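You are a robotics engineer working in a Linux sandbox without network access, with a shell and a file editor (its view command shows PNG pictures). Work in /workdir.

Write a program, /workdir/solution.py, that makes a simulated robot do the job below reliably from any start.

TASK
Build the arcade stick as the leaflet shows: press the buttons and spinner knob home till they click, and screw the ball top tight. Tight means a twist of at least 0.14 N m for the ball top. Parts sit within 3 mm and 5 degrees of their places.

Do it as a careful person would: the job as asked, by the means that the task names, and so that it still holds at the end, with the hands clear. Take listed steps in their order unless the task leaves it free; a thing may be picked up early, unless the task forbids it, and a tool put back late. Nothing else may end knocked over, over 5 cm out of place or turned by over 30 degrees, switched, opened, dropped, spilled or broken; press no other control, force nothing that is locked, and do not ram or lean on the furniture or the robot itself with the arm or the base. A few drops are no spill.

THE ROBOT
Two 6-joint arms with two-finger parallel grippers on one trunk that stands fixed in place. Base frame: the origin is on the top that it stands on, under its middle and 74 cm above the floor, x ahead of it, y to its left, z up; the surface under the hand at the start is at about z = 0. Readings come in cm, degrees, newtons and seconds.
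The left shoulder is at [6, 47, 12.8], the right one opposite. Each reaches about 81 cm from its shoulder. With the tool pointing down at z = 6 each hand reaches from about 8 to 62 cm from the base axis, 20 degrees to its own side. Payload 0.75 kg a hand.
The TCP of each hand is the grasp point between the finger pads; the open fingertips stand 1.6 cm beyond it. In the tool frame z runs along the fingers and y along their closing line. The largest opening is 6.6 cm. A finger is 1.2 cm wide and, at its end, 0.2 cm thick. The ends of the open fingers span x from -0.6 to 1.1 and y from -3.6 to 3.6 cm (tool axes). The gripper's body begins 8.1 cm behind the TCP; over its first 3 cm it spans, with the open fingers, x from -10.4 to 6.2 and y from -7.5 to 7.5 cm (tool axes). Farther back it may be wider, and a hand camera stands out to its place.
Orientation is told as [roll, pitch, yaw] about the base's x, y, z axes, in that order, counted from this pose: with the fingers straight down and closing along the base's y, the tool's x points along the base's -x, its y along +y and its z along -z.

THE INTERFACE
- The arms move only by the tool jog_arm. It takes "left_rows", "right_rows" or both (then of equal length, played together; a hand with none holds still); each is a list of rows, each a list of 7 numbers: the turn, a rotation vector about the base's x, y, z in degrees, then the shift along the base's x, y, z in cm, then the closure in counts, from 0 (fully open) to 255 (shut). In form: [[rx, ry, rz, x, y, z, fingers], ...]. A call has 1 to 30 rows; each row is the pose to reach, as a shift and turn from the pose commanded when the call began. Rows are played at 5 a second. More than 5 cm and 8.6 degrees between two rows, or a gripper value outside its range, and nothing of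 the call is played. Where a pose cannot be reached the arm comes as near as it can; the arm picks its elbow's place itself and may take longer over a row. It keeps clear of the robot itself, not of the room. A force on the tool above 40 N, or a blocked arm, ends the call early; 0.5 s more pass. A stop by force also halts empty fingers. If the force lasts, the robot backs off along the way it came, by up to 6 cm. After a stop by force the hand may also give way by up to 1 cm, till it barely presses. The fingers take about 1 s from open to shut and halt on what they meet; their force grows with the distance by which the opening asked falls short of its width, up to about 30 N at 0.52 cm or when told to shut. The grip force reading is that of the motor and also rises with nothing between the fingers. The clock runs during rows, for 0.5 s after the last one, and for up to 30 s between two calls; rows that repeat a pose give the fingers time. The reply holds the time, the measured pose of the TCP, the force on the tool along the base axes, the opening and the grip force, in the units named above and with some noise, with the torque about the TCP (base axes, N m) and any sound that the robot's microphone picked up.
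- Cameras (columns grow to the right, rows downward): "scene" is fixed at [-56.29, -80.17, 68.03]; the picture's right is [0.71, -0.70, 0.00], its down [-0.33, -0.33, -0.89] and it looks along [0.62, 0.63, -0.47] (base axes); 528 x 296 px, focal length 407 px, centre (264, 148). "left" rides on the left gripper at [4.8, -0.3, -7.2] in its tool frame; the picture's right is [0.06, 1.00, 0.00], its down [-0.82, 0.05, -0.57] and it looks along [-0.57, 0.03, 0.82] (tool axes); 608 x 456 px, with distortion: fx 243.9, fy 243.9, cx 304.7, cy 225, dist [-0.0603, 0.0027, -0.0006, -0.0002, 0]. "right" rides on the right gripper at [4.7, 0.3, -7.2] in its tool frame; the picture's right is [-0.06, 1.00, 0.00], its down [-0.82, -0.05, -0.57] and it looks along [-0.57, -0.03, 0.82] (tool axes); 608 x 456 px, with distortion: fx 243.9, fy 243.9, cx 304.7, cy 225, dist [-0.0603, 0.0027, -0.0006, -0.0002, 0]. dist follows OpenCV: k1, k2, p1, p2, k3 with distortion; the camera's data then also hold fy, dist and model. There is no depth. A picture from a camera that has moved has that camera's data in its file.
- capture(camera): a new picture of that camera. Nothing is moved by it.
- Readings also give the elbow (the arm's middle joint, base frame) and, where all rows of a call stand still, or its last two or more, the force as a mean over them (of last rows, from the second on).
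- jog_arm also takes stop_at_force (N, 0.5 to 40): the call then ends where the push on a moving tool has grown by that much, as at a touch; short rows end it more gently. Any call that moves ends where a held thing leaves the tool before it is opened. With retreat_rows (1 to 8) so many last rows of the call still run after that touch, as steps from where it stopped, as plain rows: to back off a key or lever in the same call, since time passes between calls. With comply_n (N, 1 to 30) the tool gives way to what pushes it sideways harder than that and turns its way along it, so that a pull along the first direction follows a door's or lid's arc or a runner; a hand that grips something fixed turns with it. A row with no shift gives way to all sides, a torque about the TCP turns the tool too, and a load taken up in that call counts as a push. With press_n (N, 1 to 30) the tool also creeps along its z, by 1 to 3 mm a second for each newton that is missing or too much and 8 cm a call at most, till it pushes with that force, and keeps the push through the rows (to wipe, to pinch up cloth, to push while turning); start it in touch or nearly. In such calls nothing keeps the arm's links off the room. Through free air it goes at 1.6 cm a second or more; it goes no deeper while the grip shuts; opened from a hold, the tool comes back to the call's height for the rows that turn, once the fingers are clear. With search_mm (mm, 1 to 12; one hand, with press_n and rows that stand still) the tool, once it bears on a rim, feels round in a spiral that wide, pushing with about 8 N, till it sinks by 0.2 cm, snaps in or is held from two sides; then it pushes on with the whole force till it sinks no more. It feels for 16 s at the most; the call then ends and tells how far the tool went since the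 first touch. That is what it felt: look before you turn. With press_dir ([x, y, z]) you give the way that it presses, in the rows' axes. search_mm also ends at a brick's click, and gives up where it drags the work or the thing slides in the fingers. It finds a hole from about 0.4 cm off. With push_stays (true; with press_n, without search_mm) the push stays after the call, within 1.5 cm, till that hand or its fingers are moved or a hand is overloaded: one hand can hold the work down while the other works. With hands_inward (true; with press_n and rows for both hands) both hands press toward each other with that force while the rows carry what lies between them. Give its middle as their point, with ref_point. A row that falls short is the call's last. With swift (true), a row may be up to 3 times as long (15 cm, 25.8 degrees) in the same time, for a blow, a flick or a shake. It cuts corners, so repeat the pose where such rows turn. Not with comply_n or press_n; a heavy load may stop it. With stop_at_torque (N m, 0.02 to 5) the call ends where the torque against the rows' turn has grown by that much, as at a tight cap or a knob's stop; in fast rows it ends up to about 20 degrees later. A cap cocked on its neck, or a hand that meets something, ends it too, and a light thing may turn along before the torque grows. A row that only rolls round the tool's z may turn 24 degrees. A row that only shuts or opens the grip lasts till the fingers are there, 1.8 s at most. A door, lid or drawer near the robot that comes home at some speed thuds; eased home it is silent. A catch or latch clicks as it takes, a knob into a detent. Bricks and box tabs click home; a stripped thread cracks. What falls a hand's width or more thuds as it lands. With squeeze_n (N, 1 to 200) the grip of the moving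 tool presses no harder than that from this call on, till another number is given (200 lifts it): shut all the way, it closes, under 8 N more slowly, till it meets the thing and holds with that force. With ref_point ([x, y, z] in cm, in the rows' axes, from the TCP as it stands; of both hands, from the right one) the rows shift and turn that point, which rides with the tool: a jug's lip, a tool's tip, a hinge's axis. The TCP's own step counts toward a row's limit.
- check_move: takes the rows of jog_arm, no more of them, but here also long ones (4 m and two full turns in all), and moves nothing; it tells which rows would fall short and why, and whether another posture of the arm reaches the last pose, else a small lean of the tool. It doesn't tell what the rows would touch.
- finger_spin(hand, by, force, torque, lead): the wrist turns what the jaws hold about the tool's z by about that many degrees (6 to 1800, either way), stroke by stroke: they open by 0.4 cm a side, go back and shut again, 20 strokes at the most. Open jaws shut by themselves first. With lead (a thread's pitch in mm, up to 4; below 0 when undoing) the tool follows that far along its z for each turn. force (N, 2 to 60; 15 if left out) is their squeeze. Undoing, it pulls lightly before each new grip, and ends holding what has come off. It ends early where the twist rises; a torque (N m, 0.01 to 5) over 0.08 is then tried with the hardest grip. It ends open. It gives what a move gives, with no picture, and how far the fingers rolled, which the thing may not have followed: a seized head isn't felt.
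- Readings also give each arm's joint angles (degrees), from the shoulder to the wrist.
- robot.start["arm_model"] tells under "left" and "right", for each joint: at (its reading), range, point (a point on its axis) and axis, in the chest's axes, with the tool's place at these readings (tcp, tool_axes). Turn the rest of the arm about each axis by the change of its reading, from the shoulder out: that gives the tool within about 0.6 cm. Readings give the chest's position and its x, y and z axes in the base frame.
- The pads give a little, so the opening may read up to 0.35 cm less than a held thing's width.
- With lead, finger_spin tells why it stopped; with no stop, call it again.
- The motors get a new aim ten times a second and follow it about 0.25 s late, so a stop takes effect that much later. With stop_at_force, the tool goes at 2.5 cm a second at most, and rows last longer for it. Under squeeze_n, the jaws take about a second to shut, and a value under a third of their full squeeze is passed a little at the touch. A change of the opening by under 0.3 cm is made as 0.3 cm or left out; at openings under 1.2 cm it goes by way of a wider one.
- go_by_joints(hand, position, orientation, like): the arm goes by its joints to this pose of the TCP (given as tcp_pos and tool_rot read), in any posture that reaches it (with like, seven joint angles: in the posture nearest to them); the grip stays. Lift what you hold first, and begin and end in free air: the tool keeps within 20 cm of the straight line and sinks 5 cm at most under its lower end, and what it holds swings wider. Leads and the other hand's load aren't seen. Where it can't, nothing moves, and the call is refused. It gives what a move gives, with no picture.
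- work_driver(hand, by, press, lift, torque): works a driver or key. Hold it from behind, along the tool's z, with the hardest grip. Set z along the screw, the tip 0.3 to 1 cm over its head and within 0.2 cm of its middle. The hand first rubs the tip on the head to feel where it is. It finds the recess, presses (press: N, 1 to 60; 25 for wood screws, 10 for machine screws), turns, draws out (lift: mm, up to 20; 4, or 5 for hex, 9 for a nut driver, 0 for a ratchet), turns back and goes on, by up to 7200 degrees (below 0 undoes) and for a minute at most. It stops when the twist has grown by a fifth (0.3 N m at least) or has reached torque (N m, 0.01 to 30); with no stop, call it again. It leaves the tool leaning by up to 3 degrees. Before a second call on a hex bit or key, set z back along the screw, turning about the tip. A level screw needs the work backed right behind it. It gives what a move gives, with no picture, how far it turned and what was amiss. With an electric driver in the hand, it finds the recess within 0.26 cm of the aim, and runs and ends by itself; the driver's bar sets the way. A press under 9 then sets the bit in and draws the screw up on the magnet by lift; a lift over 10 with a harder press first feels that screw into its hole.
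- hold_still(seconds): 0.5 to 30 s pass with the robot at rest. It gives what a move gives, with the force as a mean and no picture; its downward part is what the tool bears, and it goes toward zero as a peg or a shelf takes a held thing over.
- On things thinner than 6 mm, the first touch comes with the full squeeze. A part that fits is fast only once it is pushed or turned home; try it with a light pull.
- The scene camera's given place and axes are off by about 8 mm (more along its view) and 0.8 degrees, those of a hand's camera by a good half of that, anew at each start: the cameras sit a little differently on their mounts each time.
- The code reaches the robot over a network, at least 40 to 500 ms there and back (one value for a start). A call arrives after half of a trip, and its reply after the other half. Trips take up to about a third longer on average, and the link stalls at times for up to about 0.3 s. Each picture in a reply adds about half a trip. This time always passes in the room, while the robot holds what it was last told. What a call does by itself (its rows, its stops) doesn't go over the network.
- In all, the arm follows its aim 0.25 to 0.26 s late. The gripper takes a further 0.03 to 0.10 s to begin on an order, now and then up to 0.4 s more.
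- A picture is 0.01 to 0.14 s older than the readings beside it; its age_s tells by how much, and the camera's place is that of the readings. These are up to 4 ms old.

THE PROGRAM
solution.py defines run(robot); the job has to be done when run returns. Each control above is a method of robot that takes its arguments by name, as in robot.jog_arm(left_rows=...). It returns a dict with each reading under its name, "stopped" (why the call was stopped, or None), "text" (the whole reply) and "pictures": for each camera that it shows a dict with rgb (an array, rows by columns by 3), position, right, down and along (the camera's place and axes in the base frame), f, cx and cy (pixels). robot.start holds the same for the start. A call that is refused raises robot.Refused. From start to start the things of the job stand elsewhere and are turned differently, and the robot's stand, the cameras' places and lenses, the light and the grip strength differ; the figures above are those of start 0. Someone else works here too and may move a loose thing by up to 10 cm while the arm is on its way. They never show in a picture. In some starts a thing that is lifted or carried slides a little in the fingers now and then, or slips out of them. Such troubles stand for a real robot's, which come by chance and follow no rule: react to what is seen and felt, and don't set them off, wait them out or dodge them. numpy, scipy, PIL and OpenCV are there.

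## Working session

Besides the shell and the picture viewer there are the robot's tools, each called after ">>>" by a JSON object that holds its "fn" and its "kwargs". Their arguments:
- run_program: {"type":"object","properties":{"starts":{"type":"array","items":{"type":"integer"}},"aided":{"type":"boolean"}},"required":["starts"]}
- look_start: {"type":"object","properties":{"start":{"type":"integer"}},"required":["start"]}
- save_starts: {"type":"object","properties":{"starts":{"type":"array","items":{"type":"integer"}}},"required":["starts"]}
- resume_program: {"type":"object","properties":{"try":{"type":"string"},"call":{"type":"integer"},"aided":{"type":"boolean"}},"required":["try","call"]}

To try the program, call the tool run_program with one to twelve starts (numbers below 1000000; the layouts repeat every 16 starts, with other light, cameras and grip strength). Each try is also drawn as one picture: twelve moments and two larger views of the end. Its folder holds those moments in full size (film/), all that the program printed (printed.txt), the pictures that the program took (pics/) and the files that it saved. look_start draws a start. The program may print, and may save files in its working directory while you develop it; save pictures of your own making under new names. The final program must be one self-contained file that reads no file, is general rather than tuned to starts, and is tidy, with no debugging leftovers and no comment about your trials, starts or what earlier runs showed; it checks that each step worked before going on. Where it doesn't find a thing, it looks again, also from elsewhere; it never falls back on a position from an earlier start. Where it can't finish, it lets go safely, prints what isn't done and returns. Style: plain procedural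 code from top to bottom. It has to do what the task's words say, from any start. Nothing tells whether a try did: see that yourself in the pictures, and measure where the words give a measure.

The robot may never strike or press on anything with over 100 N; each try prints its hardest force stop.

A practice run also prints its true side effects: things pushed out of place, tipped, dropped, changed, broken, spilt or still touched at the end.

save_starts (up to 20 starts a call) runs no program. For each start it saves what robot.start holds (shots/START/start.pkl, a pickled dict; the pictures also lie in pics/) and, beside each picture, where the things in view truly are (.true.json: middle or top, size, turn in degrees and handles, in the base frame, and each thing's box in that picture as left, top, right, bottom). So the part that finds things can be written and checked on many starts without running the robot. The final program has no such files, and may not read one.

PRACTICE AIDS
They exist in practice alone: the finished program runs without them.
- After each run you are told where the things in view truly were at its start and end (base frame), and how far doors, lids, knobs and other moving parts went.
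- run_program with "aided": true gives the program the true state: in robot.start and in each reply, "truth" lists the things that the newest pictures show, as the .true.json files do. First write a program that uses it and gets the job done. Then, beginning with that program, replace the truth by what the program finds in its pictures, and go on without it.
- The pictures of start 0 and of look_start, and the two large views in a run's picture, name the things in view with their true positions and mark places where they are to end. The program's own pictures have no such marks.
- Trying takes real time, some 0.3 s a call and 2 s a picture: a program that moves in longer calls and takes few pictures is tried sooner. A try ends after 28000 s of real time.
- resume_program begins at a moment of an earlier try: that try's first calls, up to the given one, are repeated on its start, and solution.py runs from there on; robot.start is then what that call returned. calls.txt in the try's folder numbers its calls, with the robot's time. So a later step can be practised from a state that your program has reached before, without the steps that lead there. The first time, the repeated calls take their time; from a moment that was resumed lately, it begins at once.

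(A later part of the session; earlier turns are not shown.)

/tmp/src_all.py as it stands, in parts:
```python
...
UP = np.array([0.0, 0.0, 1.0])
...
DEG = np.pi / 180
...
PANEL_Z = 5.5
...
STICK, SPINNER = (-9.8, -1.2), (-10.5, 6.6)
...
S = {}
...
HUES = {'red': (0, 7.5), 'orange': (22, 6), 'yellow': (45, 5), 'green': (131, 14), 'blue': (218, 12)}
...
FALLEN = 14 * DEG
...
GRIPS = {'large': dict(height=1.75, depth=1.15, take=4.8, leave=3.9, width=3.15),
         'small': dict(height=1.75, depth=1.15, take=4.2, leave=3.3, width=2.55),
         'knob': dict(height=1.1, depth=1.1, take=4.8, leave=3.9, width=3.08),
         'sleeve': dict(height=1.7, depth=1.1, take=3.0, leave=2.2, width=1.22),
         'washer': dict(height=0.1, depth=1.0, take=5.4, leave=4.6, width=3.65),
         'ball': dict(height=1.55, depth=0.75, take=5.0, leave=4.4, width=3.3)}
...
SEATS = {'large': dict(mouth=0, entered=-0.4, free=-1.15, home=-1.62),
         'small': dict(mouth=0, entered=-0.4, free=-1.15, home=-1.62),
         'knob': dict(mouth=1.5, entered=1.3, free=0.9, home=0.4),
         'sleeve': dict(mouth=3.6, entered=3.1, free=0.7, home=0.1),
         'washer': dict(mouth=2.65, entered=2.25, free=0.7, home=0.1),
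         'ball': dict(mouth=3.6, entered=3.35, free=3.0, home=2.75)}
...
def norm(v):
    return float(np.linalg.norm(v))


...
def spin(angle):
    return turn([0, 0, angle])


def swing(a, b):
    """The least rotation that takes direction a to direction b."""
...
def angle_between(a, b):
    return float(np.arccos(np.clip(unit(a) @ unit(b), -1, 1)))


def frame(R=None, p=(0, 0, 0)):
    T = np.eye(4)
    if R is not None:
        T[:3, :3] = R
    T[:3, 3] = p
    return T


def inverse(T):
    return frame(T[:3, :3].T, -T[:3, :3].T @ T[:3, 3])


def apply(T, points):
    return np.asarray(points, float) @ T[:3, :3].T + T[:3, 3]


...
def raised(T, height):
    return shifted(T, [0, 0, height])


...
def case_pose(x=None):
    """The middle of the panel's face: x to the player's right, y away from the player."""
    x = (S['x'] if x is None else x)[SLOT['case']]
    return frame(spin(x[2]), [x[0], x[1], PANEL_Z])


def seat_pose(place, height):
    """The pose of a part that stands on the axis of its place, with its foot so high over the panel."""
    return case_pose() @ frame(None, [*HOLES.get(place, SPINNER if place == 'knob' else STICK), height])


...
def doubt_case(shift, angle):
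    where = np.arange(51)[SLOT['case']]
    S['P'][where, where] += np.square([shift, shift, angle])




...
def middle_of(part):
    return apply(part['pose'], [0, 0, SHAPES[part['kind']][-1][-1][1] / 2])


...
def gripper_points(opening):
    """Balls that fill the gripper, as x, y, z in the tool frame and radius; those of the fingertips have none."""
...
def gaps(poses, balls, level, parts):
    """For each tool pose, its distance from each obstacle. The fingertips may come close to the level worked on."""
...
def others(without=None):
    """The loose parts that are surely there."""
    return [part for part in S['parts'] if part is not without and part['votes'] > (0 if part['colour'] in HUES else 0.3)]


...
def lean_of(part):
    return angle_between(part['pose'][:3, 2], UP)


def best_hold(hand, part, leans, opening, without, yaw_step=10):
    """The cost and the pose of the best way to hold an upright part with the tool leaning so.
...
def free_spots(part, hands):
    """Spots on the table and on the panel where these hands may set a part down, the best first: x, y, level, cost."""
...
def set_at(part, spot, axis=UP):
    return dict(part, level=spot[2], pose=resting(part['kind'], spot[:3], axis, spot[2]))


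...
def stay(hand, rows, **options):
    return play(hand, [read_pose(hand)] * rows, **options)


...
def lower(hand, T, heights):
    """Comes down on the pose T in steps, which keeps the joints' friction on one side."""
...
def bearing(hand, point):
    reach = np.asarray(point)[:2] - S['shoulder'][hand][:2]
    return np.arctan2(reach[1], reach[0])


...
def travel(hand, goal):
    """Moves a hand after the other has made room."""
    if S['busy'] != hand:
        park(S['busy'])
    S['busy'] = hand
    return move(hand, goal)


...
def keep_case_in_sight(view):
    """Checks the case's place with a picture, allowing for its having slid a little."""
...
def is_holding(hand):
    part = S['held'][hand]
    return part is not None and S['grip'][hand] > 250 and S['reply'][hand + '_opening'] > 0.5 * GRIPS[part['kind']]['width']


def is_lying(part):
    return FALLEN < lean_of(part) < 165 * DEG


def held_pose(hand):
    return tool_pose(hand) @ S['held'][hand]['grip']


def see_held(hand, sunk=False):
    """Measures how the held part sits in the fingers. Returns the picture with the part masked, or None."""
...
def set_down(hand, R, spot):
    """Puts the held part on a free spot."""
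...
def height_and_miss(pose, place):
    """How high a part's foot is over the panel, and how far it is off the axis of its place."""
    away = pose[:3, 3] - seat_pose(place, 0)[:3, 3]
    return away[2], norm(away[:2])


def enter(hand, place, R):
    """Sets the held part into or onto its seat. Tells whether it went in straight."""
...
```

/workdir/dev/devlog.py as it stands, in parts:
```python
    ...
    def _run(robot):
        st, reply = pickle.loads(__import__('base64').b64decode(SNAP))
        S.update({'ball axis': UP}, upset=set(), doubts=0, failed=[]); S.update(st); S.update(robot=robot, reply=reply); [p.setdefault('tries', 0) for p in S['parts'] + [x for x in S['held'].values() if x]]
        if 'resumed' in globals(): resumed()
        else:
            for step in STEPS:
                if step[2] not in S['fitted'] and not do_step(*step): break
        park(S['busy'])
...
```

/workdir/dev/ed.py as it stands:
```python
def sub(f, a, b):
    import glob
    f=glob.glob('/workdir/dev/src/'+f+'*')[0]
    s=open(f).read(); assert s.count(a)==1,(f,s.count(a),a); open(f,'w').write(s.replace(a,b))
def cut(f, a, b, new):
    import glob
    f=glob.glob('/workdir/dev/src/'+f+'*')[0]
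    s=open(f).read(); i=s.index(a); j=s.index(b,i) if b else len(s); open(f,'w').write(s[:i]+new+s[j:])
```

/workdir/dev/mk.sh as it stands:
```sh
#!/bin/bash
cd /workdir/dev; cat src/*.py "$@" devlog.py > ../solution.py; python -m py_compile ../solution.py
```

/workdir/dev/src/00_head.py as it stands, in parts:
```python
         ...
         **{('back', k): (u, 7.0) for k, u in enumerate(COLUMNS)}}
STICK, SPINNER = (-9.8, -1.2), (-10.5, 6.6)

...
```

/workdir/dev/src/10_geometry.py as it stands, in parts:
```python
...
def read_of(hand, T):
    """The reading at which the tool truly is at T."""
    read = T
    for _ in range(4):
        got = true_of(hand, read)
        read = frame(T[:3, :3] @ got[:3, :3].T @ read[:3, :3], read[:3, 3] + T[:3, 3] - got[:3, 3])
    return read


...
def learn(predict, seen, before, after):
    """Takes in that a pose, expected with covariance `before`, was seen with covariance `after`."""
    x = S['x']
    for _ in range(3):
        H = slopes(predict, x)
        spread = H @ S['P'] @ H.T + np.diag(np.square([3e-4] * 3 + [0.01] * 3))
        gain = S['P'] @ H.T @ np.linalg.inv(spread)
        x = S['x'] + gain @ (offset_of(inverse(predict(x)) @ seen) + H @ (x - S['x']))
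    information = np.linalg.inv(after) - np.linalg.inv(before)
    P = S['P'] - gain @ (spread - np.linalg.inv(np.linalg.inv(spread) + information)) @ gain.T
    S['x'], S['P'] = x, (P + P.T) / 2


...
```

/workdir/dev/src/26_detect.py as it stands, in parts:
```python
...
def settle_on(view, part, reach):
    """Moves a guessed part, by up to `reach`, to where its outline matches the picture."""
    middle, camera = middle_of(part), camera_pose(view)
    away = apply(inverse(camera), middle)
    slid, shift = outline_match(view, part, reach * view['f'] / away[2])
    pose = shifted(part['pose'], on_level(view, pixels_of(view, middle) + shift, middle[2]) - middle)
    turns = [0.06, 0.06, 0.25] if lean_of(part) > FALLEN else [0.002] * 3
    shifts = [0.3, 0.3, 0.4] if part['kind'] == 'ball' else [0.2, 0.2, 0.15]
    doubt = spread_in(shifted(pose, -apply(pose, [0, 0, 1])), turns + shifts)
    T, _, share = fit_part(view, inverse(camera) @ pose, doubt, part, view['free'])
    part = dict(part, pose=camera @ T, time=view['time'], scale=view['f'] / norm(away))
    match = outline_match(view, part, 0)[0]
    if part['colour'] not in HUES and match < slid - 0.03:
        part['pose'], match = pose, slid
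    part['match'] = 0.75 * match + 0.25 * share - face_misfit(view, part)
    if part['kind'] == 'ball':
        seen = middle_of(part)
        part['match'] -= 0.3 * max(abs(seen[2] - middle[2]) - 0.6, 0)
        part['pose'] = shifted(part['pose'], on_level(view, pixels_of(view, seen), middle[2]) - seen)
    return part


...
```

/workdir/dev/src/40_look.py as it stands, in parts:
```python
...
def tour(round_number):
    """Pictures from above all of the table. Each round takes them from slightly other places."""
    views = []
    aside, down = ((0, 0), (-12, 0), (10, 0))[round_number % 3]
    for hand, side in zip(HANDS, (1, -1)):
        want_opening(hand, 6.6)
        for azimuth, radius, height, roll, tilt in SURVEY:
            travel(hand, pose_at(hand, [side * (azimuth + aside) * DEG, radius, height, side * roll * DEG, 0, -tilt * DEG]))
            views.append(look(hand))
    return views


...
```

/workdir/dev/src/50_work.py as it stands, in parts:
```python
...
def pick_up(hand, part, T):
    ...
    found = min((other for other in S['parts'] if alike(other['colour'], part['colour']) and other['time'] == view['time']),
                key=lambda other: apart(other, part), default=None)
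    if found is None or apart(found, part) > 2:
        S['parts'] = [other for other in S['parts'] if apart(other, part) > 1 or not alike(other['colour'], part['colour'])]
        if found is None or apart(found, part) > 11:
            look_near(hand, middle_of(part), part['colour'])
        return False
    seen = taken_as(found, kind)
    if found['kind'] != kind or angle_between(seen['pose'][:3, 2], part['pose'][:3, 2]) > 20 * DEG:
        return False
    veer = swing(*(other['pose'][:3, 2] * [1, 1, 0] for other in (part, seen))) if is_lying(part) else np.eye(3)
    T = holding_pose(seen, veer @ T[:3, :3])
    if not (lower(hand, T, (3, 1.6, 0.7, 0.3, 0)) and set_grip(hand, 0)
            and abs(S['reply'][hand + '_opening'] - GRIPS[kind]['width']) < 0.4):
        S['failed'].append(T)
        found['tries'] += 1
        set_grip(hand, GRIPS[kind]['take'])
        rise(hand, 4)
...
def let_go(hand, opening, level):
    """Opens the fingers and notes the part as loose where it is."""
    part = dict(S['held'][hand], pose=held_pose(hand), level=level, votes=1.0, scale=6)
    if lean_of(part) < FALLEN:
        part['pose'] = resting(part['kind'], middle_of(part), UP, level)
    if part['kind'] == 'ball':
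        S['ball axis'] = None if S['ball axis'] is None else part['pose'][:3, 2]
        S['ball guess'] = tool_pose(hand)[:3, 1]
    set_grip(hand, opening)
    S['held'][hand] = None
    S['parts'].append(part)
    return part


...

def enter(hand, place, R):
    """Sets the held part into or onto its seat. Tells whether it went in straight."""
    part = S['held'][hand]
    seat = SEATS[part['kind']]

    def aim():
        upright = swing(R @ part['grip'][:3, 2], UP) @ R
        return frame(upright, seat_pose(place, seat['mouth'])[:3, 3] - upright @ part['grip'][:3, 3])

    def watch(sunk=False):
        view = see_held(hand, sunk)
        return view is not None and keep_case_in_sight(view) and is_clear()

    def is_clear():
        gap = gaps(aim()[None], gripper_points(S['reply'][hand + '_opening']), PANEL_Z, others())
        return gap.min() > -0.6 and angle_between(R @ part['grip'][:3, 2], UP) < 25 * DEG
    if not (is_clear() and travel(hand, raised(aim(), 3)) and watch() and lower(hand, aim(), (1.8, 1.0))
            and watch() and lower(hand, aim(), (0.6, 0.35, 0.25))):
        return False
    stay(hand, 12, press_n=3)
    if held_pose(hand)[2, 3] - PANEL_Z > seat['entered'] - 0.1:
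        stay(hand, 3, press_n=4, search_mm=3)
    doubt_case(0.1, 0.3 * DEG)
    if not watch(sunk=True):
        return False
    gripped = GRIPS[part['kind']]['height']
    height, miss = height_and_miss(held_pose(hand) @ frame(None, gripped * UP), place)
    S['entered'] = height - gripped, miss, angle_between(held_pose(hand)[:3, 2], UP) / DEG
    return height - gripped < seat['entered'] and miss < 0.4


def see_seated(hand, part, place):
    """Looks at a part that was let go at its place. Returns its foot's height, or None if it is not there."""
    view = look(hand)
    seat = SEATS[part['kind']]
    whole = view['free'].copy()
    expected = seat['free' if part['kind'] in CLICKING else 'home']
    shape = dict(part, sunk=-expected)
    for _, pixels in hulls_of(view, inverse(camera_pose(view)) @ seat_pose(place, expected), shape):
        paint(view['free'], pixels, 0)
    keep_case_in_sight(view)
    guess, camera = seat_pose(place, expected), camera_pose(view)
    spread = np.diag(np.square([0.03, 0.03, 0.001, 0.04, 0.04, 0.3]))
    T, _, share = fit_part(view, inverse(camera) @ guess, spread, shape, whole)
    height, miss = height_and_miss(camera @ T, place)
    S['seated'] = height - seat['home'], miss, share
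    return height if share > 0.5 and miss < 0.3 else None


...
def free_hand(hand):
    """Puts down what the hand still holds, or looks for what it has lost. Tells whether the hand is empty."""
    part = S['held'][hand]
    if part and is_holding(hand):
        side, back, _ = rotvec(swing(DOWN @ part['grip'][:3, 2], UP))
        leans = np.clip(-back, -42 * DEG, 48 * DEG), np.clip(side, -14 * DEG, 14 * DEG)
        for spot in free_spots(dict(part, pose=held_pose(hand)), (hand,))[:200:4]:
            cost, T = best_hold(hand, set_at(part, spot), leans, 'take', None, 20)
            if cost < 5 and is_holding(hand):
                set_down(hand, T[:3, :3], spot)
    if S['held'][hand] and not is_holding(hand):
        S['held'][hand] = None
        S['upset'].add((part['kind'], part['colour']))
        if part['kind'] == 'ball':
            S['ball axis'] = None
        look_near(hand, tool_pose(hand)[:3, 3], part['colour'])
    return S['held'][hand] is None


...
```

```bash
cd /workdir/dev; export OMP_NUM_THREADS=1; python - <<'E'
from ed import *
sub('26',"""    if part['kind'] == 'ball':
        seen = middle_of(part)""","""    u, v, _ = apply(inverse(case_pose()), middle_of(part))
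    if part['level'] == PANEL_Z and part['colour'] not in HUES and u > LETTERS[0] and v < LETTERS[1]:
        part['match'] -= 0.35
    if part['kind'] == 'ball':
        seen = middle_of(part)""")
sub('00',"STICK, SPINNER = (-9.8, -1.2), (-10.5, 6.6)","STICK, SPINNER, LETTERS = (-9.8, -1.2), (-10.5, 6.6), (4, -6)")
cut('50',"def enter(","def see_seated",'''def enter(hand, place, R):
    """Sets the held part into or onto its seat. Tells whether it went in straight."""
    part = S['held'][hand]
    seat, gripped = SEATS[part['kind']], GRIPS[part['kind']]['height']

    def aim():
        # A press drifts away from the shoulder, so the aim lies a little towards it.
        mouth = seat_pose(place, seat['mouth'])[:3, 3]
        upright = swing(R @ part['grip'][:3, 2], UP) @ R
        return frame(upright, mouth - upright @ part['grip'][:3, 3] - spin(bearing(hand, mouth)) @ [0.06, 0, 0])

    def watch(sunk=False):
        view = see_held(hand, sunk)
        return view is not None and keep_case_in_sight(view) and is_clear()

    def is_clear():
        gap = gaps(aim()[None], gripper_points(S['reply'][hand + '_opening']), PANEL_Z, others())
        return gap.min() > -0.6 and angle_between(R @ part['grip'][:3, 2], UP) < 25 * DEG
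    if not (is_clear() and travel(hand, raised(aim(), 3)) and watch() and lower(hand, aim(), (1.8, 1.0))
            and watch() and lower(hand, aim(), (0.6, 0.35))):
        return False
    for _ in range(5):
        lower(hand, aim(), (0.2,))
        away = held_pose(hand)[:3, 3] - (aim() @ part['grip'])[:3, 3]
        if away[2] < -0.25 or (away[2] < 0.28 and norm(away[:2]) < 0.07):
            break
    stay(hand, 12, press_n=3)
    height, miss = height_and_miss(held_pose(hand), place)
    if height > seat['entered'] - 0.1 and miss < 0.28:
        stay(hand, 3, press_n=4, search_mm=3)
    doubt_case(0.1, 0.3 * DEG)
    if not watch(sunk=True):
        return False
    height, miss = height_and_miss(held_pose(hand) @ frame(None, gripped * UP), place)
    S['entered'] = height - gripped, miss, angle_between(held_pose(hand)[:3, 2], UP) / DEG
    return height - gripped < seat['entered'] and miss < 0.4


''')
sub('50',"    for _ in range(3):\n        if enter(","    for _ in range(4):\n        if enter(")
E
./sy 025_start40 425 720 170 | grep -v "see_held ok\|press_home OK\|see_seated OK\|search_mm\|press_n\|enter OK" | head -50
```

```text
435 choose (large, red, (near, 3)) red large [ 36.1 -15.9 1.8] L0 up0.95 m0.85 s6 v1.0
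435 plan_turn (right, tilt, 7, -14, side, 0.0, roll, -4, 14, array([ 36. , -16. , 0. , 0.01])) 0.2
437 see_hole [0. 0. 1.] 0.67
445 pick_up OK 3.17 red large [ 37.2 -14.3 1.1] L0 up1.00 m0.83 s14 v1.0 (large, [36.7, -14.8, 4.8], 2)
455 choose (large, red, (near, 3)) red large [ 35.9 -16.1 1.6] L0 up0.93 m0.83 s6 v1.0
455 plan_turn (right, tilt, -14, 7, side, 0.0, roll, 15, 8, array([ 30. , -16. , 0. , 0.02])) 0.0
457 pick_up FAIL 4.78 None (large, [35.6, -16.9, 1.2], 0)
457 choose (large, red, (near, 3)) red large [ 35.8 -16.7 1.1] L0 up1.00 m1.00 s16 v1.0
457 plan_carry (right, tilt, 14, 14, side, 0.0, roll, 4, -17, None) 6.1
467 pick_up OK 3.15 red large [ 35.8 -16.6 1.1] L0 up1.00 m0.86 s17 v1.0 (large, [35.3, -17.4, 4.7], 2)
493 do_step ===== OK (large, red, (near, 3))
493 choose (small, white, (back, 0)) white small [32.2 41.3 1.2] L0 up1.00 m0.88 s6 v1.0
493 plan_carry (left, tilt, 7, 7, side, 0.0, roll, 2, 3, None) 0.8
496 pick_up FAIL 4.25 None (small, [32.5, 41.0, 1.2], 0)
496 choose (small, white, (back, 0)) white small [45.3 52.4 1.2] L0 up1.00 m0.86 s7 v1.0
496 plan_carry (left, tilt, 7, 7, side, 0.0, roll, 2, 3, None) 0.8
506 pick_up OK 2.58 white small [45.2 52.5 1.4] L0 up1.00 m0.90 s18 v1.0 (small, [45.1, 52.2, 4.8], 1)
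517 keep_case_in_sight ok (56, 44)
533 do_step ===== OK (small, white, (back, 0))
533 choose (small, orange, (back, 1)) orange small [22.5 15.8 1.1] L0 up1.00 m0.89 s13 v1.0
533 plan_carry (left, tilt, 14, 14, side, 0.0, roll, 2, -24, None) 1.9
543 pick_up OK 2.55 orange small [22.5 15.7 1.1] L0 up1.00 m0.88 s16 v1.0 (small, [22.3, 16.0, 4.8], 1)
570 do_step ===== OK (small, orange, (back, 1))
570 choose (small, orange, (back, 2)) orange small [23.9 26.5 1.2] L0 up1.00 m0.91 s7 v1.0
570 plan_carry (left, tilt, 14, 14, side, 0.0, roll, -1, -12, None) 3.3
579 pick_up OK 2.55 orange small [24. 26.5 1.1] L0 up1.00 m0.88 s16 v1.0 (small, [23.6, 26.8, 3.8], 1)
590 enter FAIL [0.07 0.7 0.92]
617 do_step ===== OK (small, orange, (back, 2))
617 choose (small, white, (back, 3)) None
659 survey True [ 38.82 8.57 270.55] [55.1 6. ] [42.43 37.26] 
659 choose (small, white, (back, 3)) white small [32. 41.2 1.3] L0 up1.00 m0.80 s7 v1.0
659 plan_carry (left, tilt, 22, 22, side, 0.0, roll, 3, -9, None) 4.8
669 pick_up OK 2.58 white small [32.2 41.2 1.4] L0 up1.00 m0.71 s18 v1.0 (small, [31.9, 41.0, 3.9], 1)
671 keep_case_in_sight ok (78, 62)
680 enter FAIL [0.04 0.44 1.79]
693 enter FAIL [-0.67 0.59 1.5 ]
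700 enter FAIL 0
712 choose (small, white, (back, 3)) white small [20. 6. 1.2] L0 up1.00 m0.71 s6 v1.0
712 plan_carry (right, tilt, 22, 22, side, 0.0, roll, 5, 1, None) 3.9
```

```bash
cd /workdir/dev; export OMP_NUM_THREADS=1; python - <<'E'
from ed import *
sub('50',"    if lean_of(part) < FALLEN:\n        part['pose'] = resting","    if lean_of(part) < (FALLEN if part['kind'] in ('ball', 'sleeve') else 33 * DEG):\n        part['pose'] = resting")
sub('50',"""    if found['kind'] != kind or angle_between(seen['pose'][:3, 2], part['pose'][:3, 2]) > 20 * DEG:
""","""    if (found['kind'] != kind or angle_between(seen['pose'][:3, 2], part['pose'][:3, 2]) > 20 * DEG
            or is_lying(seen) != is_lying(part)):
""")
cut('50',"        for spot in free_spots(dict(part, pose=held_pose(hand))","    if S['held'][hand] and not",'''        spots = free_spots(dict(part, pose=held_pose(hand)), (hand,))[:200:4]
        holds = [(*best_hold(hand, set_at(part, spot), leans, 'take', None, 20), spot) for spot in spots]
        for cost, T, spot in sorted(holds, key=lambda hold: max(hold[0], 3)):
            if np.isfinite(cost) and is_holding(hand):
                set_down(hand, T[:3, :3], spot)
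''')
sub('40',"    aside, down = ((0, 0), (-12, 0), (10, 0))[round_number % 3]\n","    aside = (0, -12, 10)[round_number % 3]\n")
E
sed -i "s/S.update({'ball axis': UP}, upset/S.update({'ball axis': UP, 'ball guess': np.array([1.0, 0, 0])}, upset/" devlog.py; ./mk.sh; rm -rf src_026; cp -r src src_026
```

```text
(no output)
```

>>> {"fn": "run_program", "kwargs": {"starts": [44,48,49,52,54,58,62,63], "aided": true}}

```text
start 44: the program ran to its end; ended at 1473 s after 751 calls; force stops 0; side effects: none; picture: runs/026_start44/film.png
truly, at the start (base frame, cm): arcade stick case middle [33.6, 11.7, 4.6], turned -92.0 degrees; shaft sleeve middle [31.3, 45.8, 1.3], turned -123.0 degrees; dust washer middle [48.5, 42.3, 2.1], turned -94.0 degrees; large arcade button middle [31.8, -31.8, 1.2], turned -87.0 degrees; large arcade button middle [35.8, -13.0, 1.2], turned -100.0 degrees; large arcade button middle [10.9, 3.5, 1.2], turned -25.0 degrees; large arcade button middle [27.2, -22.9, 1.2], turned 19.0 degrees; large arcade button middle [43.2, -18.4, 1.2], turned -109.0 degrees; large arcade button middle [25.0, -35.5, 1.2], turned -44.0 degrees; large arcade button middle [46.9, -27.3, 1.2], turned -108.0 degrees; small arcade button middle [40.6, 52.3, 1.2], turned 117.0 degrees; small arcade button middle [21.3, 52.1, 1.2], turned -159.0 degrees; small arcade button middle [26.1, 57.4, 1.2], turned 161.0 degrees; small arcade button middle [12.2, 24.4, 1.2], turned -89.0 degrees; spinner knob middle [35.8, 40.2, 0.9], turned 152.0 degrees; ball top middle [29.9, 35.7, 1.6], turned 167.0 degrees
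truly, at the end (base frame, cm): arcade stick case middle [33.6, 11.7, 4.6], turned -92.0 degrees; dust washer middle [32.7, 21.6, 5.7], turned -113.0 degrees; large arcade button middle [30.3, 1.6, 5.2], turned -82.0 degrees; large arcade button middle [29.9, 12.7, 5.2], turned -18.0 degrees; large arcade button middle [35.1, 8.9, 5.2], turned 49.0 degrees; large arcade button middle [34.9, 5.2, 5.2], turned 57.0 degrees; large arcade button middle [31.2, 9.0, 5.2], turned -28.0 degrees; large arcade button middle [31.0, 5.3, 5.2], turned -36.0 degrees; large arcade button middle [34.2, 1.5, 5.2], turned 37.0 degrees; large arcade button middle [33.8, 12.5, 5.2], turned -30.0 degrees; small arcade button middle [40.2, 1.3, 5.2], turned 32.0 degrees; small arcade button middle [40.3, 5.0, 5.2], turned -109.0 degrees; small arcade button middle [40.5, 8.7, 5.2], turned 52.0 degrees; small arcade button middle [40.6, 12.3, 5.2], turned -60.0 degrees; spinner knob middle [40.5, 21.9, 6.8], turned 153.0 degrees; ball top middle [32.7, 21.6, 9.9], turned 167.0 degrees

start 48: the program ran to its end; ended at 1352 s after 707 calls; force stops 0; side effects: none; picture: runs/026_start48/film.png
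truly, at the start (base frame, cm): arcade stick case middle [29.8, 2.0, 4.6], turned -90.0 degrees; shaft sleeve middle [27.0, 23.0, 1.3], turned 143.0 degrees; dust washer middle [36.9, 33.2, 2.1], turned -113.0 degrees; large arcade button middle [35.9, -19.2, 1.2], turned -164.0 degrees; large arcade button middle [12.8, -3.4, 1.2], turned 25.0 degrees; large arcade button middle [52.4, -26.3, 1.2], turned 15.0 degrees; large arcade button middle [26.0, -18.9, 1.2], turned 171.0 degrees; large arcade button middle [4.1, -30.6, 1.2], turned -27.0 degrees; large arcade button middle [43.6, 7.7, 1.2], turned 101.0 degrees; large arcade button middle [23.1, -32.0, 1.2], turned 27.0 degrees; large arcade button middle [38.1, -33.2, 1.2], turned 86.0 degrees; small arcade button middle [10.9, 29.5, 1.2], turned -159.0 degrees; small arcade button middle [26.7, 35.3, 1.2], turned -54.0 degrees; small arcade button middle [47.1, 31.3, 1.2], turned -7.0 degrees; small arcade button middle [12.0, 11.3, 1.2], turned -17.0 degrees; spinner knob middle [51.1, 43.3, 0.9], turned 29.0 degrees
truly, at the end (base frame, cm): arcade stick case middle [29.8, 2.0, 4.6], turned -90.0 degrees; dust washer middle [28.6, 11.8, 5.7], turned -124.0 degrees; large arcade button middle [30.0, 2.8, 5.2], turned -164.0 degrees; large arcade button middle [26.1, 2.8, 5.2], turned -47.0 degrees; large arcade button middle [27.5, -4.5, 5.2], turned 147.0 degrees; large arcade button middle [27.5, -0.8, 5.2], turned -117.0 degrees; large arcade button middle [31.4, -4.5, 5.2], turned -56.0 degrees; large arcade button middle [31.4, -0.8, 5.2], turned 41.0 degrees; large arcade button middle [30.8, -8.2, 5.2], turned 39.0 degrees; large arcade button middle [26.9, -8.2, 5.2], turned 104.0 degrees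; small arcade button middle [36.8, -8.2, 5.2], turned -176.0 degrees; small arcade button middle [36.8, -4.5, 5.2], turned -154.0 degrees; small arcade button middle [36.8, -0.8, 5.2], turned -57.0 degrees; small arcade button middle [36.8, 2.8, 5.2], turned 12.0 degrees; spinner knob middle [36.4, 12.4, 6.8], turned 19.0 degrees; ball top middle [28.6, 11.8, 9.9], turned 98.0 degrees

start 49: the program ran to its end; ended at 1606 s after 769 calls; force stops 0; side effects: none; picture: runs/026_start49/film.png
truly, at the start (base frame, cm): arcade stick case middle [34.8, -8.0, 4.6], turned -90.0 degrees; dust washer middle [44.3, 22.3, 2.1], turned -92.0 degrees; large arcade button middle [37.6, -31.6, 1.2], turned 102.0 degrees; large arcade button middle [31.6, -30.5, 1.2], turned 148.0 degrees; large arcade button middle [29.9, -37.5, 1.2], turned -128.0 degrees; large arcade button middle [26.9, -44.2, 1.2], turned -157.0 degrees; large arcade button middle [12.9, -23.3, 1.2], turned -71.0 degrees; large arcade button middle [44.4, -40.2, 1.2], turned 169.0 degrees; large arcade button middle [58.7, -35.5, 1.2], turned 127.0 degrees; large arcade button middle [33.9, -44.7, 1.2], turned -174.0 degrees; small arcade button middle [18.1, -5.4, 1.2], turned -173.0 degrees; small arcade button middle [48.5, 3.4, 1.2], turned -158.0 degrees; small arcade button middle [28.8, 28.7, 1.2], turned 127.0 degrees; small arcade button middle [15.4, 2.6, 1.2], turned -80.0 degrees; ball top middle [29.7, 16.4, 1.6], turned -4.0 degrees; peg board middle [44.3, 22.3, 1.2], turned -92.0 degrees
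truly, at the end (base frame, cm): arcade stick case middle [34.8, -7.9, 4.6], turned -90.0 degrees; dust washer middle [33.6, 1.8, 5.7], turned -91.0 degrees; large arcade button middle [35.0, -7.1, 5.2], turned 125.0 degrees; large arcade button middle [32.5, -14.5, 5.2], turned -121.0 degrees; large arcade button middle [36.4, -14.4, 5.2], turned -97.0 degrees; large arcade button middle [32.5, -10.8, 5.2], turned 11.0 degrees; large arcade button middle [36.4, -10.7, 5.2], turned -121.0 degrees; large arcade button middle [35.8, -18.1, 5.2], turned -83.0 degrees; large arcade button middle [31.9, -18.2, 5.2], turned -138.0 degrees; small arcade button middle [41.8, -7.1, 5.2], turned 167.0 degrees; small arcade button middle [41.8, -10.7, 5.2], turned 143.0 degrees; small arcade button middle [41.8, -14.4, 5.2], turned 71.0 degrees; small arcade button middle [41.8, -18.1, 5.2], turned 139.0 degrees; spinner knob middle [41.4, 2.5, 6.8], turned 28.0 degrees; ball top middle [33.6, 1.9, 9.9], turned 19.0 degrees; peg board middle [44.0, 22.4, 1.2], turned -92.0 degrees

start 52: the program ran to its end; ended at 1876 s after 839 calls; force stops 0; side effects: none; picture: runs/026_start52/film.png
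truly, at the start (base frame, cm): arcade stick case middle [35.7, -13.3, 4.6], turned -91.0 degrees; shaft sleeve middle [37.5, 6.6, 1.3], turned -177.0 degrees; dust washer middle [43.2, 15.3, 2.1], turned -92.0 degrees; large arcade button middle [20.1, -41.7, 1.2], turned -161.0 degrees; large arcade button middle [32.3, -42.3, 1.2], turned 78.0 degrees; large arcade button middle [20.5, -30.8, 1.2], turned 26.0 degrees; large arcade button middle [21.3, -20.9, 1.2], turned -110.0 degrees; large arcade button middle [35.1, -49.8, 1.2], turned 29.0 degrees; large arcade button middle [20.6, -54.1, 1.2], turned -85.0 degrees; large arcade button middle [36.6, -35.9, 1.2], turned 106.0 degrees; large arcade button middle [52.5, -37.1, 1.2], turned -162.0 degrees; small arcade button middle [36.2, 15.3, 1.2], turned -16.0 degrees; small arcade button middle [39.9, 28.4, 1.2], turned -70.0 degrees; small arcade button middle [8.8, 4.1, 1.2], turned -164.0 degrees; small arcade button middle [16.3, 0.4, 1.2], turned -137.0 degrees; spinner knob middle [27.6, 34.8, 0.9], turned 162.0 degrees
truly, at the end (base frame, cm): arcade stick case middle [35.7, -13.4, 4.6], turned -91.0 degrees; shaft sleeve middle [34.6, -3.6, 6.9], turned 122.0 degrees; dust washer middle [34.6, -3.7, 5.7], turned -94.0 degrees; large arcade button middle [32.7, -23.6, 5.2], turned -140.0 degrees; large arcade button middle [36.6, -23.6, 5.2], turned 120.0 degrees; large arcade button middle [37.3, -16.2, 5.2], turned 56.0 degrees; large arcade button middle [33.4, -16.2, 5.2], turned 38.0 degrees; large arcade button middle [37.2, -19.9, 5.2], turned 95.0 degrees; large arcade button middle [33.3, -19.9, 5.2], turned -5.0 degrees; large arcade button middle [32.0, -12.5, 5.2], turned 136.0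 degrees; large arcade button middle [35.9, -12.6, 5.2], turned -120.0 degrees; small arcade button middle [42.6, -23.7, 5.2], turned 176.0 degrees; small arcade button middle [42.6, -20.0, 5.2], turned -139.0 degrees; small arcade button middle [42.7, -16.3, 5.2], turned -153.0 degrees; small arcade button middle [42.7, -12.7, 5.2], turned -177.0 degrees; spinner knob middle [42.4, -3.1, 6.8], turned 85.0 degrees

start 54: the program ran to its end; ended at 1655 s after 999 calls; force stops 1, the hardest at 50 N; side effects: none; picture: runs/026_start54/film.png
truly, at the start (base frame, cm): arcade stick case middle [27.6, -4.0, 4.6], turned -88.0 degrees; shaft sleeve middle [25.8, 15.5, 1.3], turned -120.0 degrees; dust washer middle [36.9, 30.8, 2.1], turned -100.0 degrees; large arcade button middle [28.4, -37.7, 1.2], turned -125.0 degrees; large arcade button middle [38.8, -24.2, 1.2], turned 7.0 degrees; large arcade button middle [4.6, -27.6, 1.2], turned -72.0 degrees; large arcade button middle [28.9, -44.3, 1.2], turned -28.0 degrees; large arcade button middle [11.2, -23.5, 1.2], turned 30.0 degrees; large arcade button middle [31.4, -27.5, 1.2], turned 89.0 degrees; large arcade button middle [19.6, -25.7, 1.2], turned 58.0 degrees; large arcade button middle [14.4, -34.3, 1.2], turned 67.0 degrees; small arcade button middle [20.4, 44.9, 1.2], turned -1.0 degrees; small arcade button middle [1.3, 32.1, 1.2], turned 61.0 degrees; small arcade button middle [29.4, 21.8, 1.2], turned 3.0 degrees; small arcade button middle [28.1, 30.3, 1.2], turned 136.0 degrees; spinner knob middle [10.5, 23.7, 0.9], turned -109.0 degrees
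truly, at the end (base frame, cm): arcade stick case middle [27.6, -4.0, 4.6], turned -88.0 degrees; dust washer middle [36.9, 30.8, 2.1], turned -100.0 degrees; large arcade button middle [25.2, -14.3, 5.2], turned -104.0 degrees; large arcade button middle [29.1, -14.1, 5.2], turned -17.0 degrees; large arcade button middle [25.6, -10.6, 5.2], turned -121.0 degrees; large arcade button middle [29.5, -10.4, 5.2], turned 35.0 degrees; large arcade button middle [25.5, -6.9, 5.2], turned 102.0 degrees; large arcade button middle [29.4, -6.7, 5.2], turned 138.0 degrees; large arcade button middle [23.9, -3.3, 5.2], turned 148.0 degrees; large arcade button middle [27.8, -3.2, 5.2], turned 139.0 degrees; small arcade button middle [35.1, -13.9, 5.2], turned -19.0 degrees; small arcade button middle [34.9, -10.2, 5.2], turned 140.0 degrees; small arcade button middle [34.8, -6.5, 5.2], turned -29.0 degrees; small arcade button middle [34.6, -2.9, 5.2], turned 115.0 degrees; spinner knob middle [31.6, 6.4, 7.2], turned -90.0 degrees; ball top middle [-3.1, 13.0, 1.7], turned 171.0 degrees
Not done: grey knob at knob
Not done: red sleeve at sleeve
Not done: red washer at washer
Not done: red ball at ball

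start 58: the program ran to its end; ended at 2225 s after 926 calls; force stops 0; side effects: none; picture: runs/026_start58/film.png
truly, at the start (base frame, cm): arcade stick case middle [23.7, 1.2, 4.6], turned 108.0 degrees; shaft sleeve middle [43.2, 25.9, 1.3], turned -133.0 degrees; dust washer middle [42.6, 41.6, 2.1], turned -97.0 degrees; large arcade button middle [21.8, -38.7, 1.2], turned -68.0 degrees; large arcade button middle [27.9, -24.2, 1.2], turned 1.0 degrees; large arcade button middle [54.7, -31.0, 1.2], turned 38.0 degrees; large arcade button middle [46.2, -20.8, 1.2], turned 68.0 degrees; large arcade button middle [45.0, 11.3, 1.2], turned 168.0 degrees; large arcade button middle [43.3, -5.8, 1.2], turned 159.0 degrees; large arcade button middle [35.6, -23.9, 1.2], turned -158.0 degrees; large arcade button middle [17.2, -22.9, 1.2], turned -71.0 degrees; small arcade button middle [31.8, 28.9, 1.2], turned 70.0 degrees; small arcade button middle [18.0, 30.1, 1.2], turned 69.0 degrees; small arcade button middle [57.9, 33.3, 1.2], turned -3.0 degrees; small arcade button middle [46.0, 21.1, 1.2], turned 156.0 degrees; spinner knob middle [26.7, 51.0, 0.9], turned 131.0 degrees
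truly, at the end (base frame, cm): arcade stick case middle [23.4, 0.9, 4.6], turned 106.0 degrees; shaft sleeve middle [27.4, -8.2, 6.9], turned -169.0 degrees; dust washer middle [27.4, -8.2, 5.7], turned -157.0 degrees; large arcade button middle [23.4, 11.5, 5.2], turned -42.0 degrees; large arcade button middle [27.2, 1.2, 5.2], turned -11.0 degrees; large arcade button middle [23.8, 7.8, 5.2], turned 71.0 degrees; large arcade button middle [20.1, 6.7, 5.2], turned 136.0 degrees; large arcade button middle [24.9, 4.2, 5.2], turned -162.0 degrees; large arcade button middle [21.1, 3.2, 5.2], turned -144.0 degrees; large arcade button middle [19.6, 10.4, 5.2], turned -117.0 degrees; large arcade button middle [23.5, 0.1, 5.2], turned -75.0 degrees; small arcade button middle [16.9, -1.8, 5.2], turned 56.0 degrees; small arcade button middle [15.9, 1.7, 5.2], turned 35.0 degrees; small arcade button middle [14.9, 5.2, 5.2], turned -92.0 degrees; small arcade button middle [13.9, 8.8, 5.2], turned 86.0 degrees; spinner knob middle [20.0, -10.9, 6.8], turned 35.0 degrees

start 62: the program ran to its end; ended at 1704 s after 836 calls; force stops 0; side effects: none; picture: runs/026_start62/film.png
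truly, at the start (base frame, cm): arcade stick case middle [34.5, 17.2, 4.6], turned -89.0 degrees; shaft sleeve middle [37.8, 59.9, 1.3], turned 151.0 degrees; dust washer middle [37.2, 46.0, 2.1], turned -91.0 degrees; large arcade button middle [38.5, -6.9, 1.2], turned -84.0 degrees; large arcade button middle [41.9, -14.1, 1.2], turned -176.0 degrees; large arcade button middle [12.4, 12.0, 1.2], turned 150.0 degrees; large arcade button middle [33.0, -14.6, 1.2], turned 78.0 degrees; large arcade button middle [16.6, -24.8, 1.2], turned -124.0 degrees; large arcade button middle [47.9, -3.1, 1.2], turned -117.0 degrees; large arcade button middle [14.4, -6.5, 1.2], turned 111.0 degrees; large arcade button middle [8.4, 6.3, 1.2], turned 3.0 degrees; small arcade button middle [17.8, 55.0, 1.2], turned 127.0 degrees; small arcade button middle [44.6, 58.2, 1.2], turned 164.0 degrees; small arcade button middle [46.4, 40.0, 1.2], turned -175.0 degrees; small arcade button middle [53.0, 47.9, 1.2], turned 108.0 degrees; spinner knob middle [19.5, 42.9, 0.9], turned -12.0 degrees
truly, at the end (base frame, cm): arcade stick case middle [34.4, 17.3, 4.6], turned -89.0 degrees; dust washer middle [33.0, 27.0, 5.7], turned -122.0 degrees; large arcade button middle [34.6, 18.1, 5.2], turned -20.0 degrees; large arcade button middle [35.6, 7.1, 5.2], turned -135.0 degrees; large arcade button middle [32.3, 10.7, 5.2], turned 170.0 degrees; large arcade button middle [32.2, 14.4, 5.2], turned 150.0 degrees; large arcade button middle [36.2, 10.8, 5.2], turned -97.0 degrees; large arcade button middle [36.1, 14.5, 5.2], turned -81.0 degrees; large arcade button middle [30.7, 18.0, 5.2], turned 163.0 degrees; large arcade button middle [31.7, 7.0, 5.2], turned -169.0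 degrees; small arcade button middle [41.6, 7.2, 5.2], turned 41.0 degrees; small arcade button middle [41.6, 10.9, 5.2], turned 80.0 degrees; small arcade button middle [41.5, 14.6, 5.2], turned 101.0 degrees; small arcade button middle [41.4, 18.2, 5.2], turned 60.0 degrees; spinner knob middle [40.8, 27.8, 6.8], turned 0.0 degrees; ball top middle [33.0, 27.0, 9.9], turned -23.0 degrees

start 63: the program ran to its end; ended at 1894 s after 827 calls; force stops 0; side effects: none; picture: runs/026_start63/film.png
truly, at the start (base frame, cm): arcade stick case middle [34.8, 7.0, 4.6], turned -90.0 degrees; shaft sleeve middle [27.5, 38.9, 1.3], turned 119.0 degrees; dust washer middle [41.6, 38.9, 2.1], turned -92.0 degrees; large arcade button middle [60.6, -22.5, 1.2], turned 42.0 degrees; large arcade button middle [29.8, -17.9, 1.2], turned 72.0 degrees; large arcade button middle [41.1, -39.1, 1.2], turned 102.0 degrees; large arcade button middle [13.5, -35.3, 1.2], turned 166.0 degrees; large arcade button middle [48.1, -6.7, 1.2], turned 179.0 degrees; large arcade button middle [22.9, -25.1, 1.2], turned -68.0 degrees; large arcade button middle [36.7, -20.3, 1.2], turned -39.0 degrees; small arcade button middle [25.7, 33.9, 1.2], turned 84.0 degrees; small arcade button middle [57.2, 36.9, 1.2], turned -41.0 degrees; small arcade button middle [26.8, 28.7, 1.2], turned -120.0 degrees; small arcade button middle [20.2, 27.0, 1.2], turned 147.0 degrees; spinner knob middle [12.5, 27.0, 0.9], turned 110.0 degrees; ball top middle [30.2, 29.9, 1.7], turned 134.0 degrees
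truly, at the end (base frame, cm): arcade stick case middle [34.8, 7.0, 4.6], turned -90.0 degrees; shaft sleeve middle [33.6, 16.8, 6.9], turned 110.0 degrees; dust washer middle [33.7, 16.8, 5.7], turned -110.0 degrees; large arcade button middle [31.9, -3.2, 5.2], turned 51.0 degrees; large arcade button middle [31.1, 7.8, 5.2], turned 94.0 degrees; large arcade button middle [32.5, 0.5, 5.2], turned 144.0 degrees; large arcade button middle [36.4, 0.5, 5.2], turned -148.0 degrees; large arcade button middle [32.5, 4.2, 5.2], turned -51.0 degrees; large arcade button middle [36.4, 4.2, 5.2], turned -164.0 degrees; large arcade button middle [35.8, -3.2, 5.2], turned -73.0 degrees; large arcade button middle [35.0, 7.8, 5.2], turned 29.0 degrees; small arcade button middle [41.8, -3.2, 5.2], turned 29.0 degrees; small arcade button middle [41.8, 0.5, 5.2], turned -72.0 degrees; small arcade button middle [41.8, 4.2, 5.2], turned 169.0 degrees; small arcade button middle [41.8, 7.8, 5.2], turned 142.0 degrees; spinner knob middle [41.4, 17.4, 6.8], turned 170.0 degrees
```

```bash
cd /workdir/dev; ./sm 026 130 0; ./sy 026_start54 0 3000 190 | awk '/knob, grey/{f=1} f' | head -90
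```

```text
## 026_start44 ok=16 surveys=1 pickfail=1 enterfail=3 turns=0
## 026_start48 ok=16 surveys=1 pickfail=0 enterfail=0 turns=0
## 026_start49 ok=16 surveys=1 pickfail=2 enterfail=1 turns=0
## 026_start52 ok=16 surveys=1 pickfail=0 enterfail=1 turns=0
## 026_start54 ok=12 surveys=2 pickfail=39 enterfail=0 turns=37
## 026_start58 ok=16 surveys=1 pickfail=8 enterfail=0 turns=14
## 026_start62 ok=16 surveys=1 pickfail=2 enterfail=0 turns=0
## 026_start63 ok=16 surveys=1 pickfail=2 enterfail=1 turns=1
524 choose (knob, grey, knob) grey knob [ 9.6 23.7 0.9] L0 up1.00 m1.05 s7 v1.0
524 plan_carry (left, tilt, 0, 0, side, 0.0, roll, 1, 46, None) 0.2
529 look_near (left, array([ 9.57, 23.74, 0.86]), grey)
529 pick_up FAIL 6.55 None (spinn, [10.5, 23.7, 0.9], 0)
529 choose (knob, grey, knob) grey knob [ 9.8 23.8 0.9] L0 up1.00 m1.07 s9 v0.6
529 plan_carry (left, tilt, 0, 0, side, 0.0, roll, 1, 46, None) 0.2
538 pick_up OK 3.09 grey knob [ 9.7 23.8 0.9] L0 up1.00 m0.90 s16 v1.0 (spinn, [10.4, 24.3, 3.7], 1)
540 see_held ok [0.66 0.66] [0.23 0.02 1.23] lean 1.6 (spinn, [33.8, 6.6, 11.0], 2)
543 see_held ok [0.6 0.61] [-0.01 -0.01 1.67] lean 12.6 (spinn, [33.8, 6.7, 8.9], 0)
549 see_held ok [0.55 0.67] [0.15 0.01 1.51] lean 13.7 (spinn, [33.7, 6.6, 8.0], 13)
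549 enter OK [ 1.16 0.12 13.66]
553 see_seated FAIL [0.52 0. 0.13] (spinn, [31.6, 6.4, 7.2], 90)
569 look_near (left, array([33.57, 6.51, 13.06]), grey)
569 choose (knob, grey, knob) None
610 survey True [ 26.92 -4.06 272.24] [42.9 -8.14] [36.15 30.87] 
610 choose (knob, grey, knob) grey knob [ 53.3 -31.4 1.6] L0 up0.00 m0.75 s6 v0.6
610 plan_turn (right, tilt, 49, -35, side, 0.0, roll, 73, -11, array([ 42. , -40. , 0. , 0.04])) 2.7
621 look_near (right, array([ 53.27, -31.36, 1.62]), grey)
621 pick_up FAIL 6.59 None (small, [35.1, -13.9, 5.2], 0)
621 choose (knob, grey, knob) grey knob [ 35.1 -22.1 7.1] L5.5 up0.00 m0.56 s6 v0.1
621 plan_turn (right, tilt, 49, -35, side, 0.0, roll, -42, -7, array([ 44. , -42. , 0. , 0.07])) 3.4
631 look_near (right, array([ 35.06, -22.06, 7.12]), grey)
631 pick_up FAIL 6.59 None (small, [35.1, -13.9, 5.2], 0)
631 choose (knob, grey, knob) grey knob [ 19.9 -15.5 7.1] L5.5 up0.00 m0.53 s7 v0.1
631 plan_turn (right, tilt, 42, -42, side, 0.0, roll, 115, -8, array([ 42. , -42. , 0. , 0.11])) 4.3
640 look_near (right, array([ 19.94, -15.46, 7.12]), grey)
640 pick_up FAIL 6.59 None (large, [25.2, -14.3, 5.2], 0)
640 choose (knob, grey, knob) grey knob [37.9 11.7 1.6] L0 up0.00 m0.71 s6 v0.4
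640 plan_turn (left, tilt, -7, 49, side, 0.0, roll, -100, -94, array([48. , 26. , 0. , 0.05])) 23.5
651 look_near (left, array([37.93, 11.73, 1.63]), grey)
651 pick_up FAIL 6.59 None (spinn, [31.6, 6.4, 7.2], 90)
651 choose (knob, grey, knob) grey knob [ 17.8 -10.6 7.1] L5.5 up-0.03 m0.46 s7 v0.0
651 plan_turn (right, tilt, 49, -35, side, 0.0, roll, -71, -8, array([ 42. , -42. , 0. , 0.12])) 3.1
662 look_near (right, array([ 17.82, -10.64, 7.13]), grey)
662 pick_up FAIL 6.59 None (large, [25.6, -10.6, 5.2], 0)
662 choose (knob, grey, knob) grey knob [-6.7 0.1 1.6] L0 up-0.01 m0.74 s6 v0.3
662 plan_turn (right, tilt, -35, -42, side, 0.0, roll, 80, -10, array([ 44. , -40. , 0. , 0.19])) 113.8
665 pick_up FAIL 4.8 None (large, [23.9, -3.3, 5.2], 0)
665 choose (knob, grey, knob) grey knob [-5. -0.2 1.6] L0 up0.00 m0.59 s16 v0.5
665 plan_turn (right, tilt, 49, -35, side, 0.0, roll, -104, -10, array([ 44. , -40. , 0. , 0.19])) 11.0
677 travel FAIL right [-5.91 -0.21 7.53] [-4.5 -5.07 11.01]
677 pick_up FAIL 4.8 None (large, [23.9, -3.3, 5.2], 0)
677 choose (knob, grey, knob) grey knob [-5. -0.2 1.6] L0 up0.00 m0.59 s16 v0.5
677 plan_turn (right, tilt, 49, -35, side, 0.0, roll, -104, -10, array([ 44. , -40. , 0. , 0.19])) 15.0
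688 travel FAIL right [-5.91 -0.21 7.53] [-4.4 -4.98 11.29]
688 pick_up FAIL 4.8 None (large, [23.9, -3.3, 5.2], 0)
688 choose (knob, grey, knob) grey knob [-5. -0.2 1.6] L0 up0.00 m0.59 s16 v0.5
688 plan_turn (right, tilt, 49, -35, side, 0.0, roll, -104, -10, array([ 44. , -40. , 0. , 0.19])) 19.0
699 travel FAIL right [-5.91 -0.21 7.53] [-4.42 -4.95 11.32]
699 pick_up FAIL 4.8 None (large, [23.9, -3.3, 5.2], 0)
699 choose (knob, grey, knob) grey knob [-5. -0.2 1.6] L0 up0.00 m0.59 s16 v0.5
699 plan_turn (left, tilt, -42, 42, side, 0.0, roll, -76, -93, array([46. , 26. , 0. , 0.17])) 23.0
 705 {} stops so far: 1, the hardest at 50 N stop: the force on the tool passed its limit at 50 N (the readings are from after the stop) (hand on the robots body); the commanded pose is now 
705 travel FAIL left [-3.67 5.64 20. ] [-5.06 2.85 6.28]
706 look_near (left, array([-5.04, -0.21, 1.62]), grey)
706 pick_up FAIL 6.59 None (ball , [-3.1, 13.0, 1.7], 38)
706 choose (knob, grey, knob) grey knob [-4.9 -0. 1.6] L0 up0.00 m0.70 s17 v0.3
706 plan_turn (left, tilt, -42, 42, side, 0.0, roll, -76, -93, array([46. , 26. , 0. , 0.17])) 25.9
 707 {} stops so far: 1, the hardest at 50 N
708 pick_up FAIL 4.8 None (ball , [-3.1, 13.0, 1.7], 38)
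708 choose (knob, grey, knob) grey knob [-4.8 -1. 1.6] L0 up0.00 m0.60 s16 v0.5
708 plan_turn (right, tilt, 49, -35, side, 0.0, roll, -82, -10, array([ 44. , -40. , 0. , 0.19])) 44.8
 709 {} stops so far: 1, the hardest at 50 N
 710 {} stops so far: 1, the hardest at 50 N
 711 {} stops so far: 1, the hardest at 50 N
 712 {} stops so far: 1, the hardest at 50 N
 713 {} stops so far: 1, the hardest at 50 N
 714 {} stops so far: 1, the hardest at 50 N
 715 {} stops so far: 1, the hardest at 50 N
 716 {} stops so far: 1, the hardest at 50 N
 717 {} stops so far: 1, the hardest at 50 N
 718 {} stops so far: 1, the hardest at 50 N
 719 {} stops so far: 1, the hardest at 50 N
 720 {} stops so far: 1, the hardest at 50 N
 721 {} stops so far: 1, the hardest at 50 N
721 travel FAIL right [-5.64 -1.36 7.53] [-5.01 -4.13 11.35]
721 pick_up FAIL 4.8 None (ball , [-3.1, 13.0, 1.7], 38)
721 choose (knob, grey, knob) grey knob [-4.8 -1. 1.6] L0 up0.00 m0.60 s16 v0.5
721 plan_turn (right, tilt, 49, -35, side, 0.0, roll, -82, -10, array([ 44. , -40. , 0. , 0.19])) 48.8
 722 {} stops so far: 1, the hardest at 50 N
 723 {} stops so far: 1, the hardest at 50 N
 724 {} stops so far: 1, the hardest at 50 N
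 725 {} stops so far: 1, the hardest at 50 N
 726 {} stops so far: 1, the hardest at 50 N
 727 {} stops so far: 1, the hardest at 50 N
 728 {} stops so far: 1, the hardest at 50 N
 729 {} stops so far: 1, the hardest at 50 N
 730 {} stops so far: 1, the hardest at 50 N
 731 {} stops so far: 1, the hardest at 50 N
 732 {} stops so far: 1, the hardest at 50 N
```

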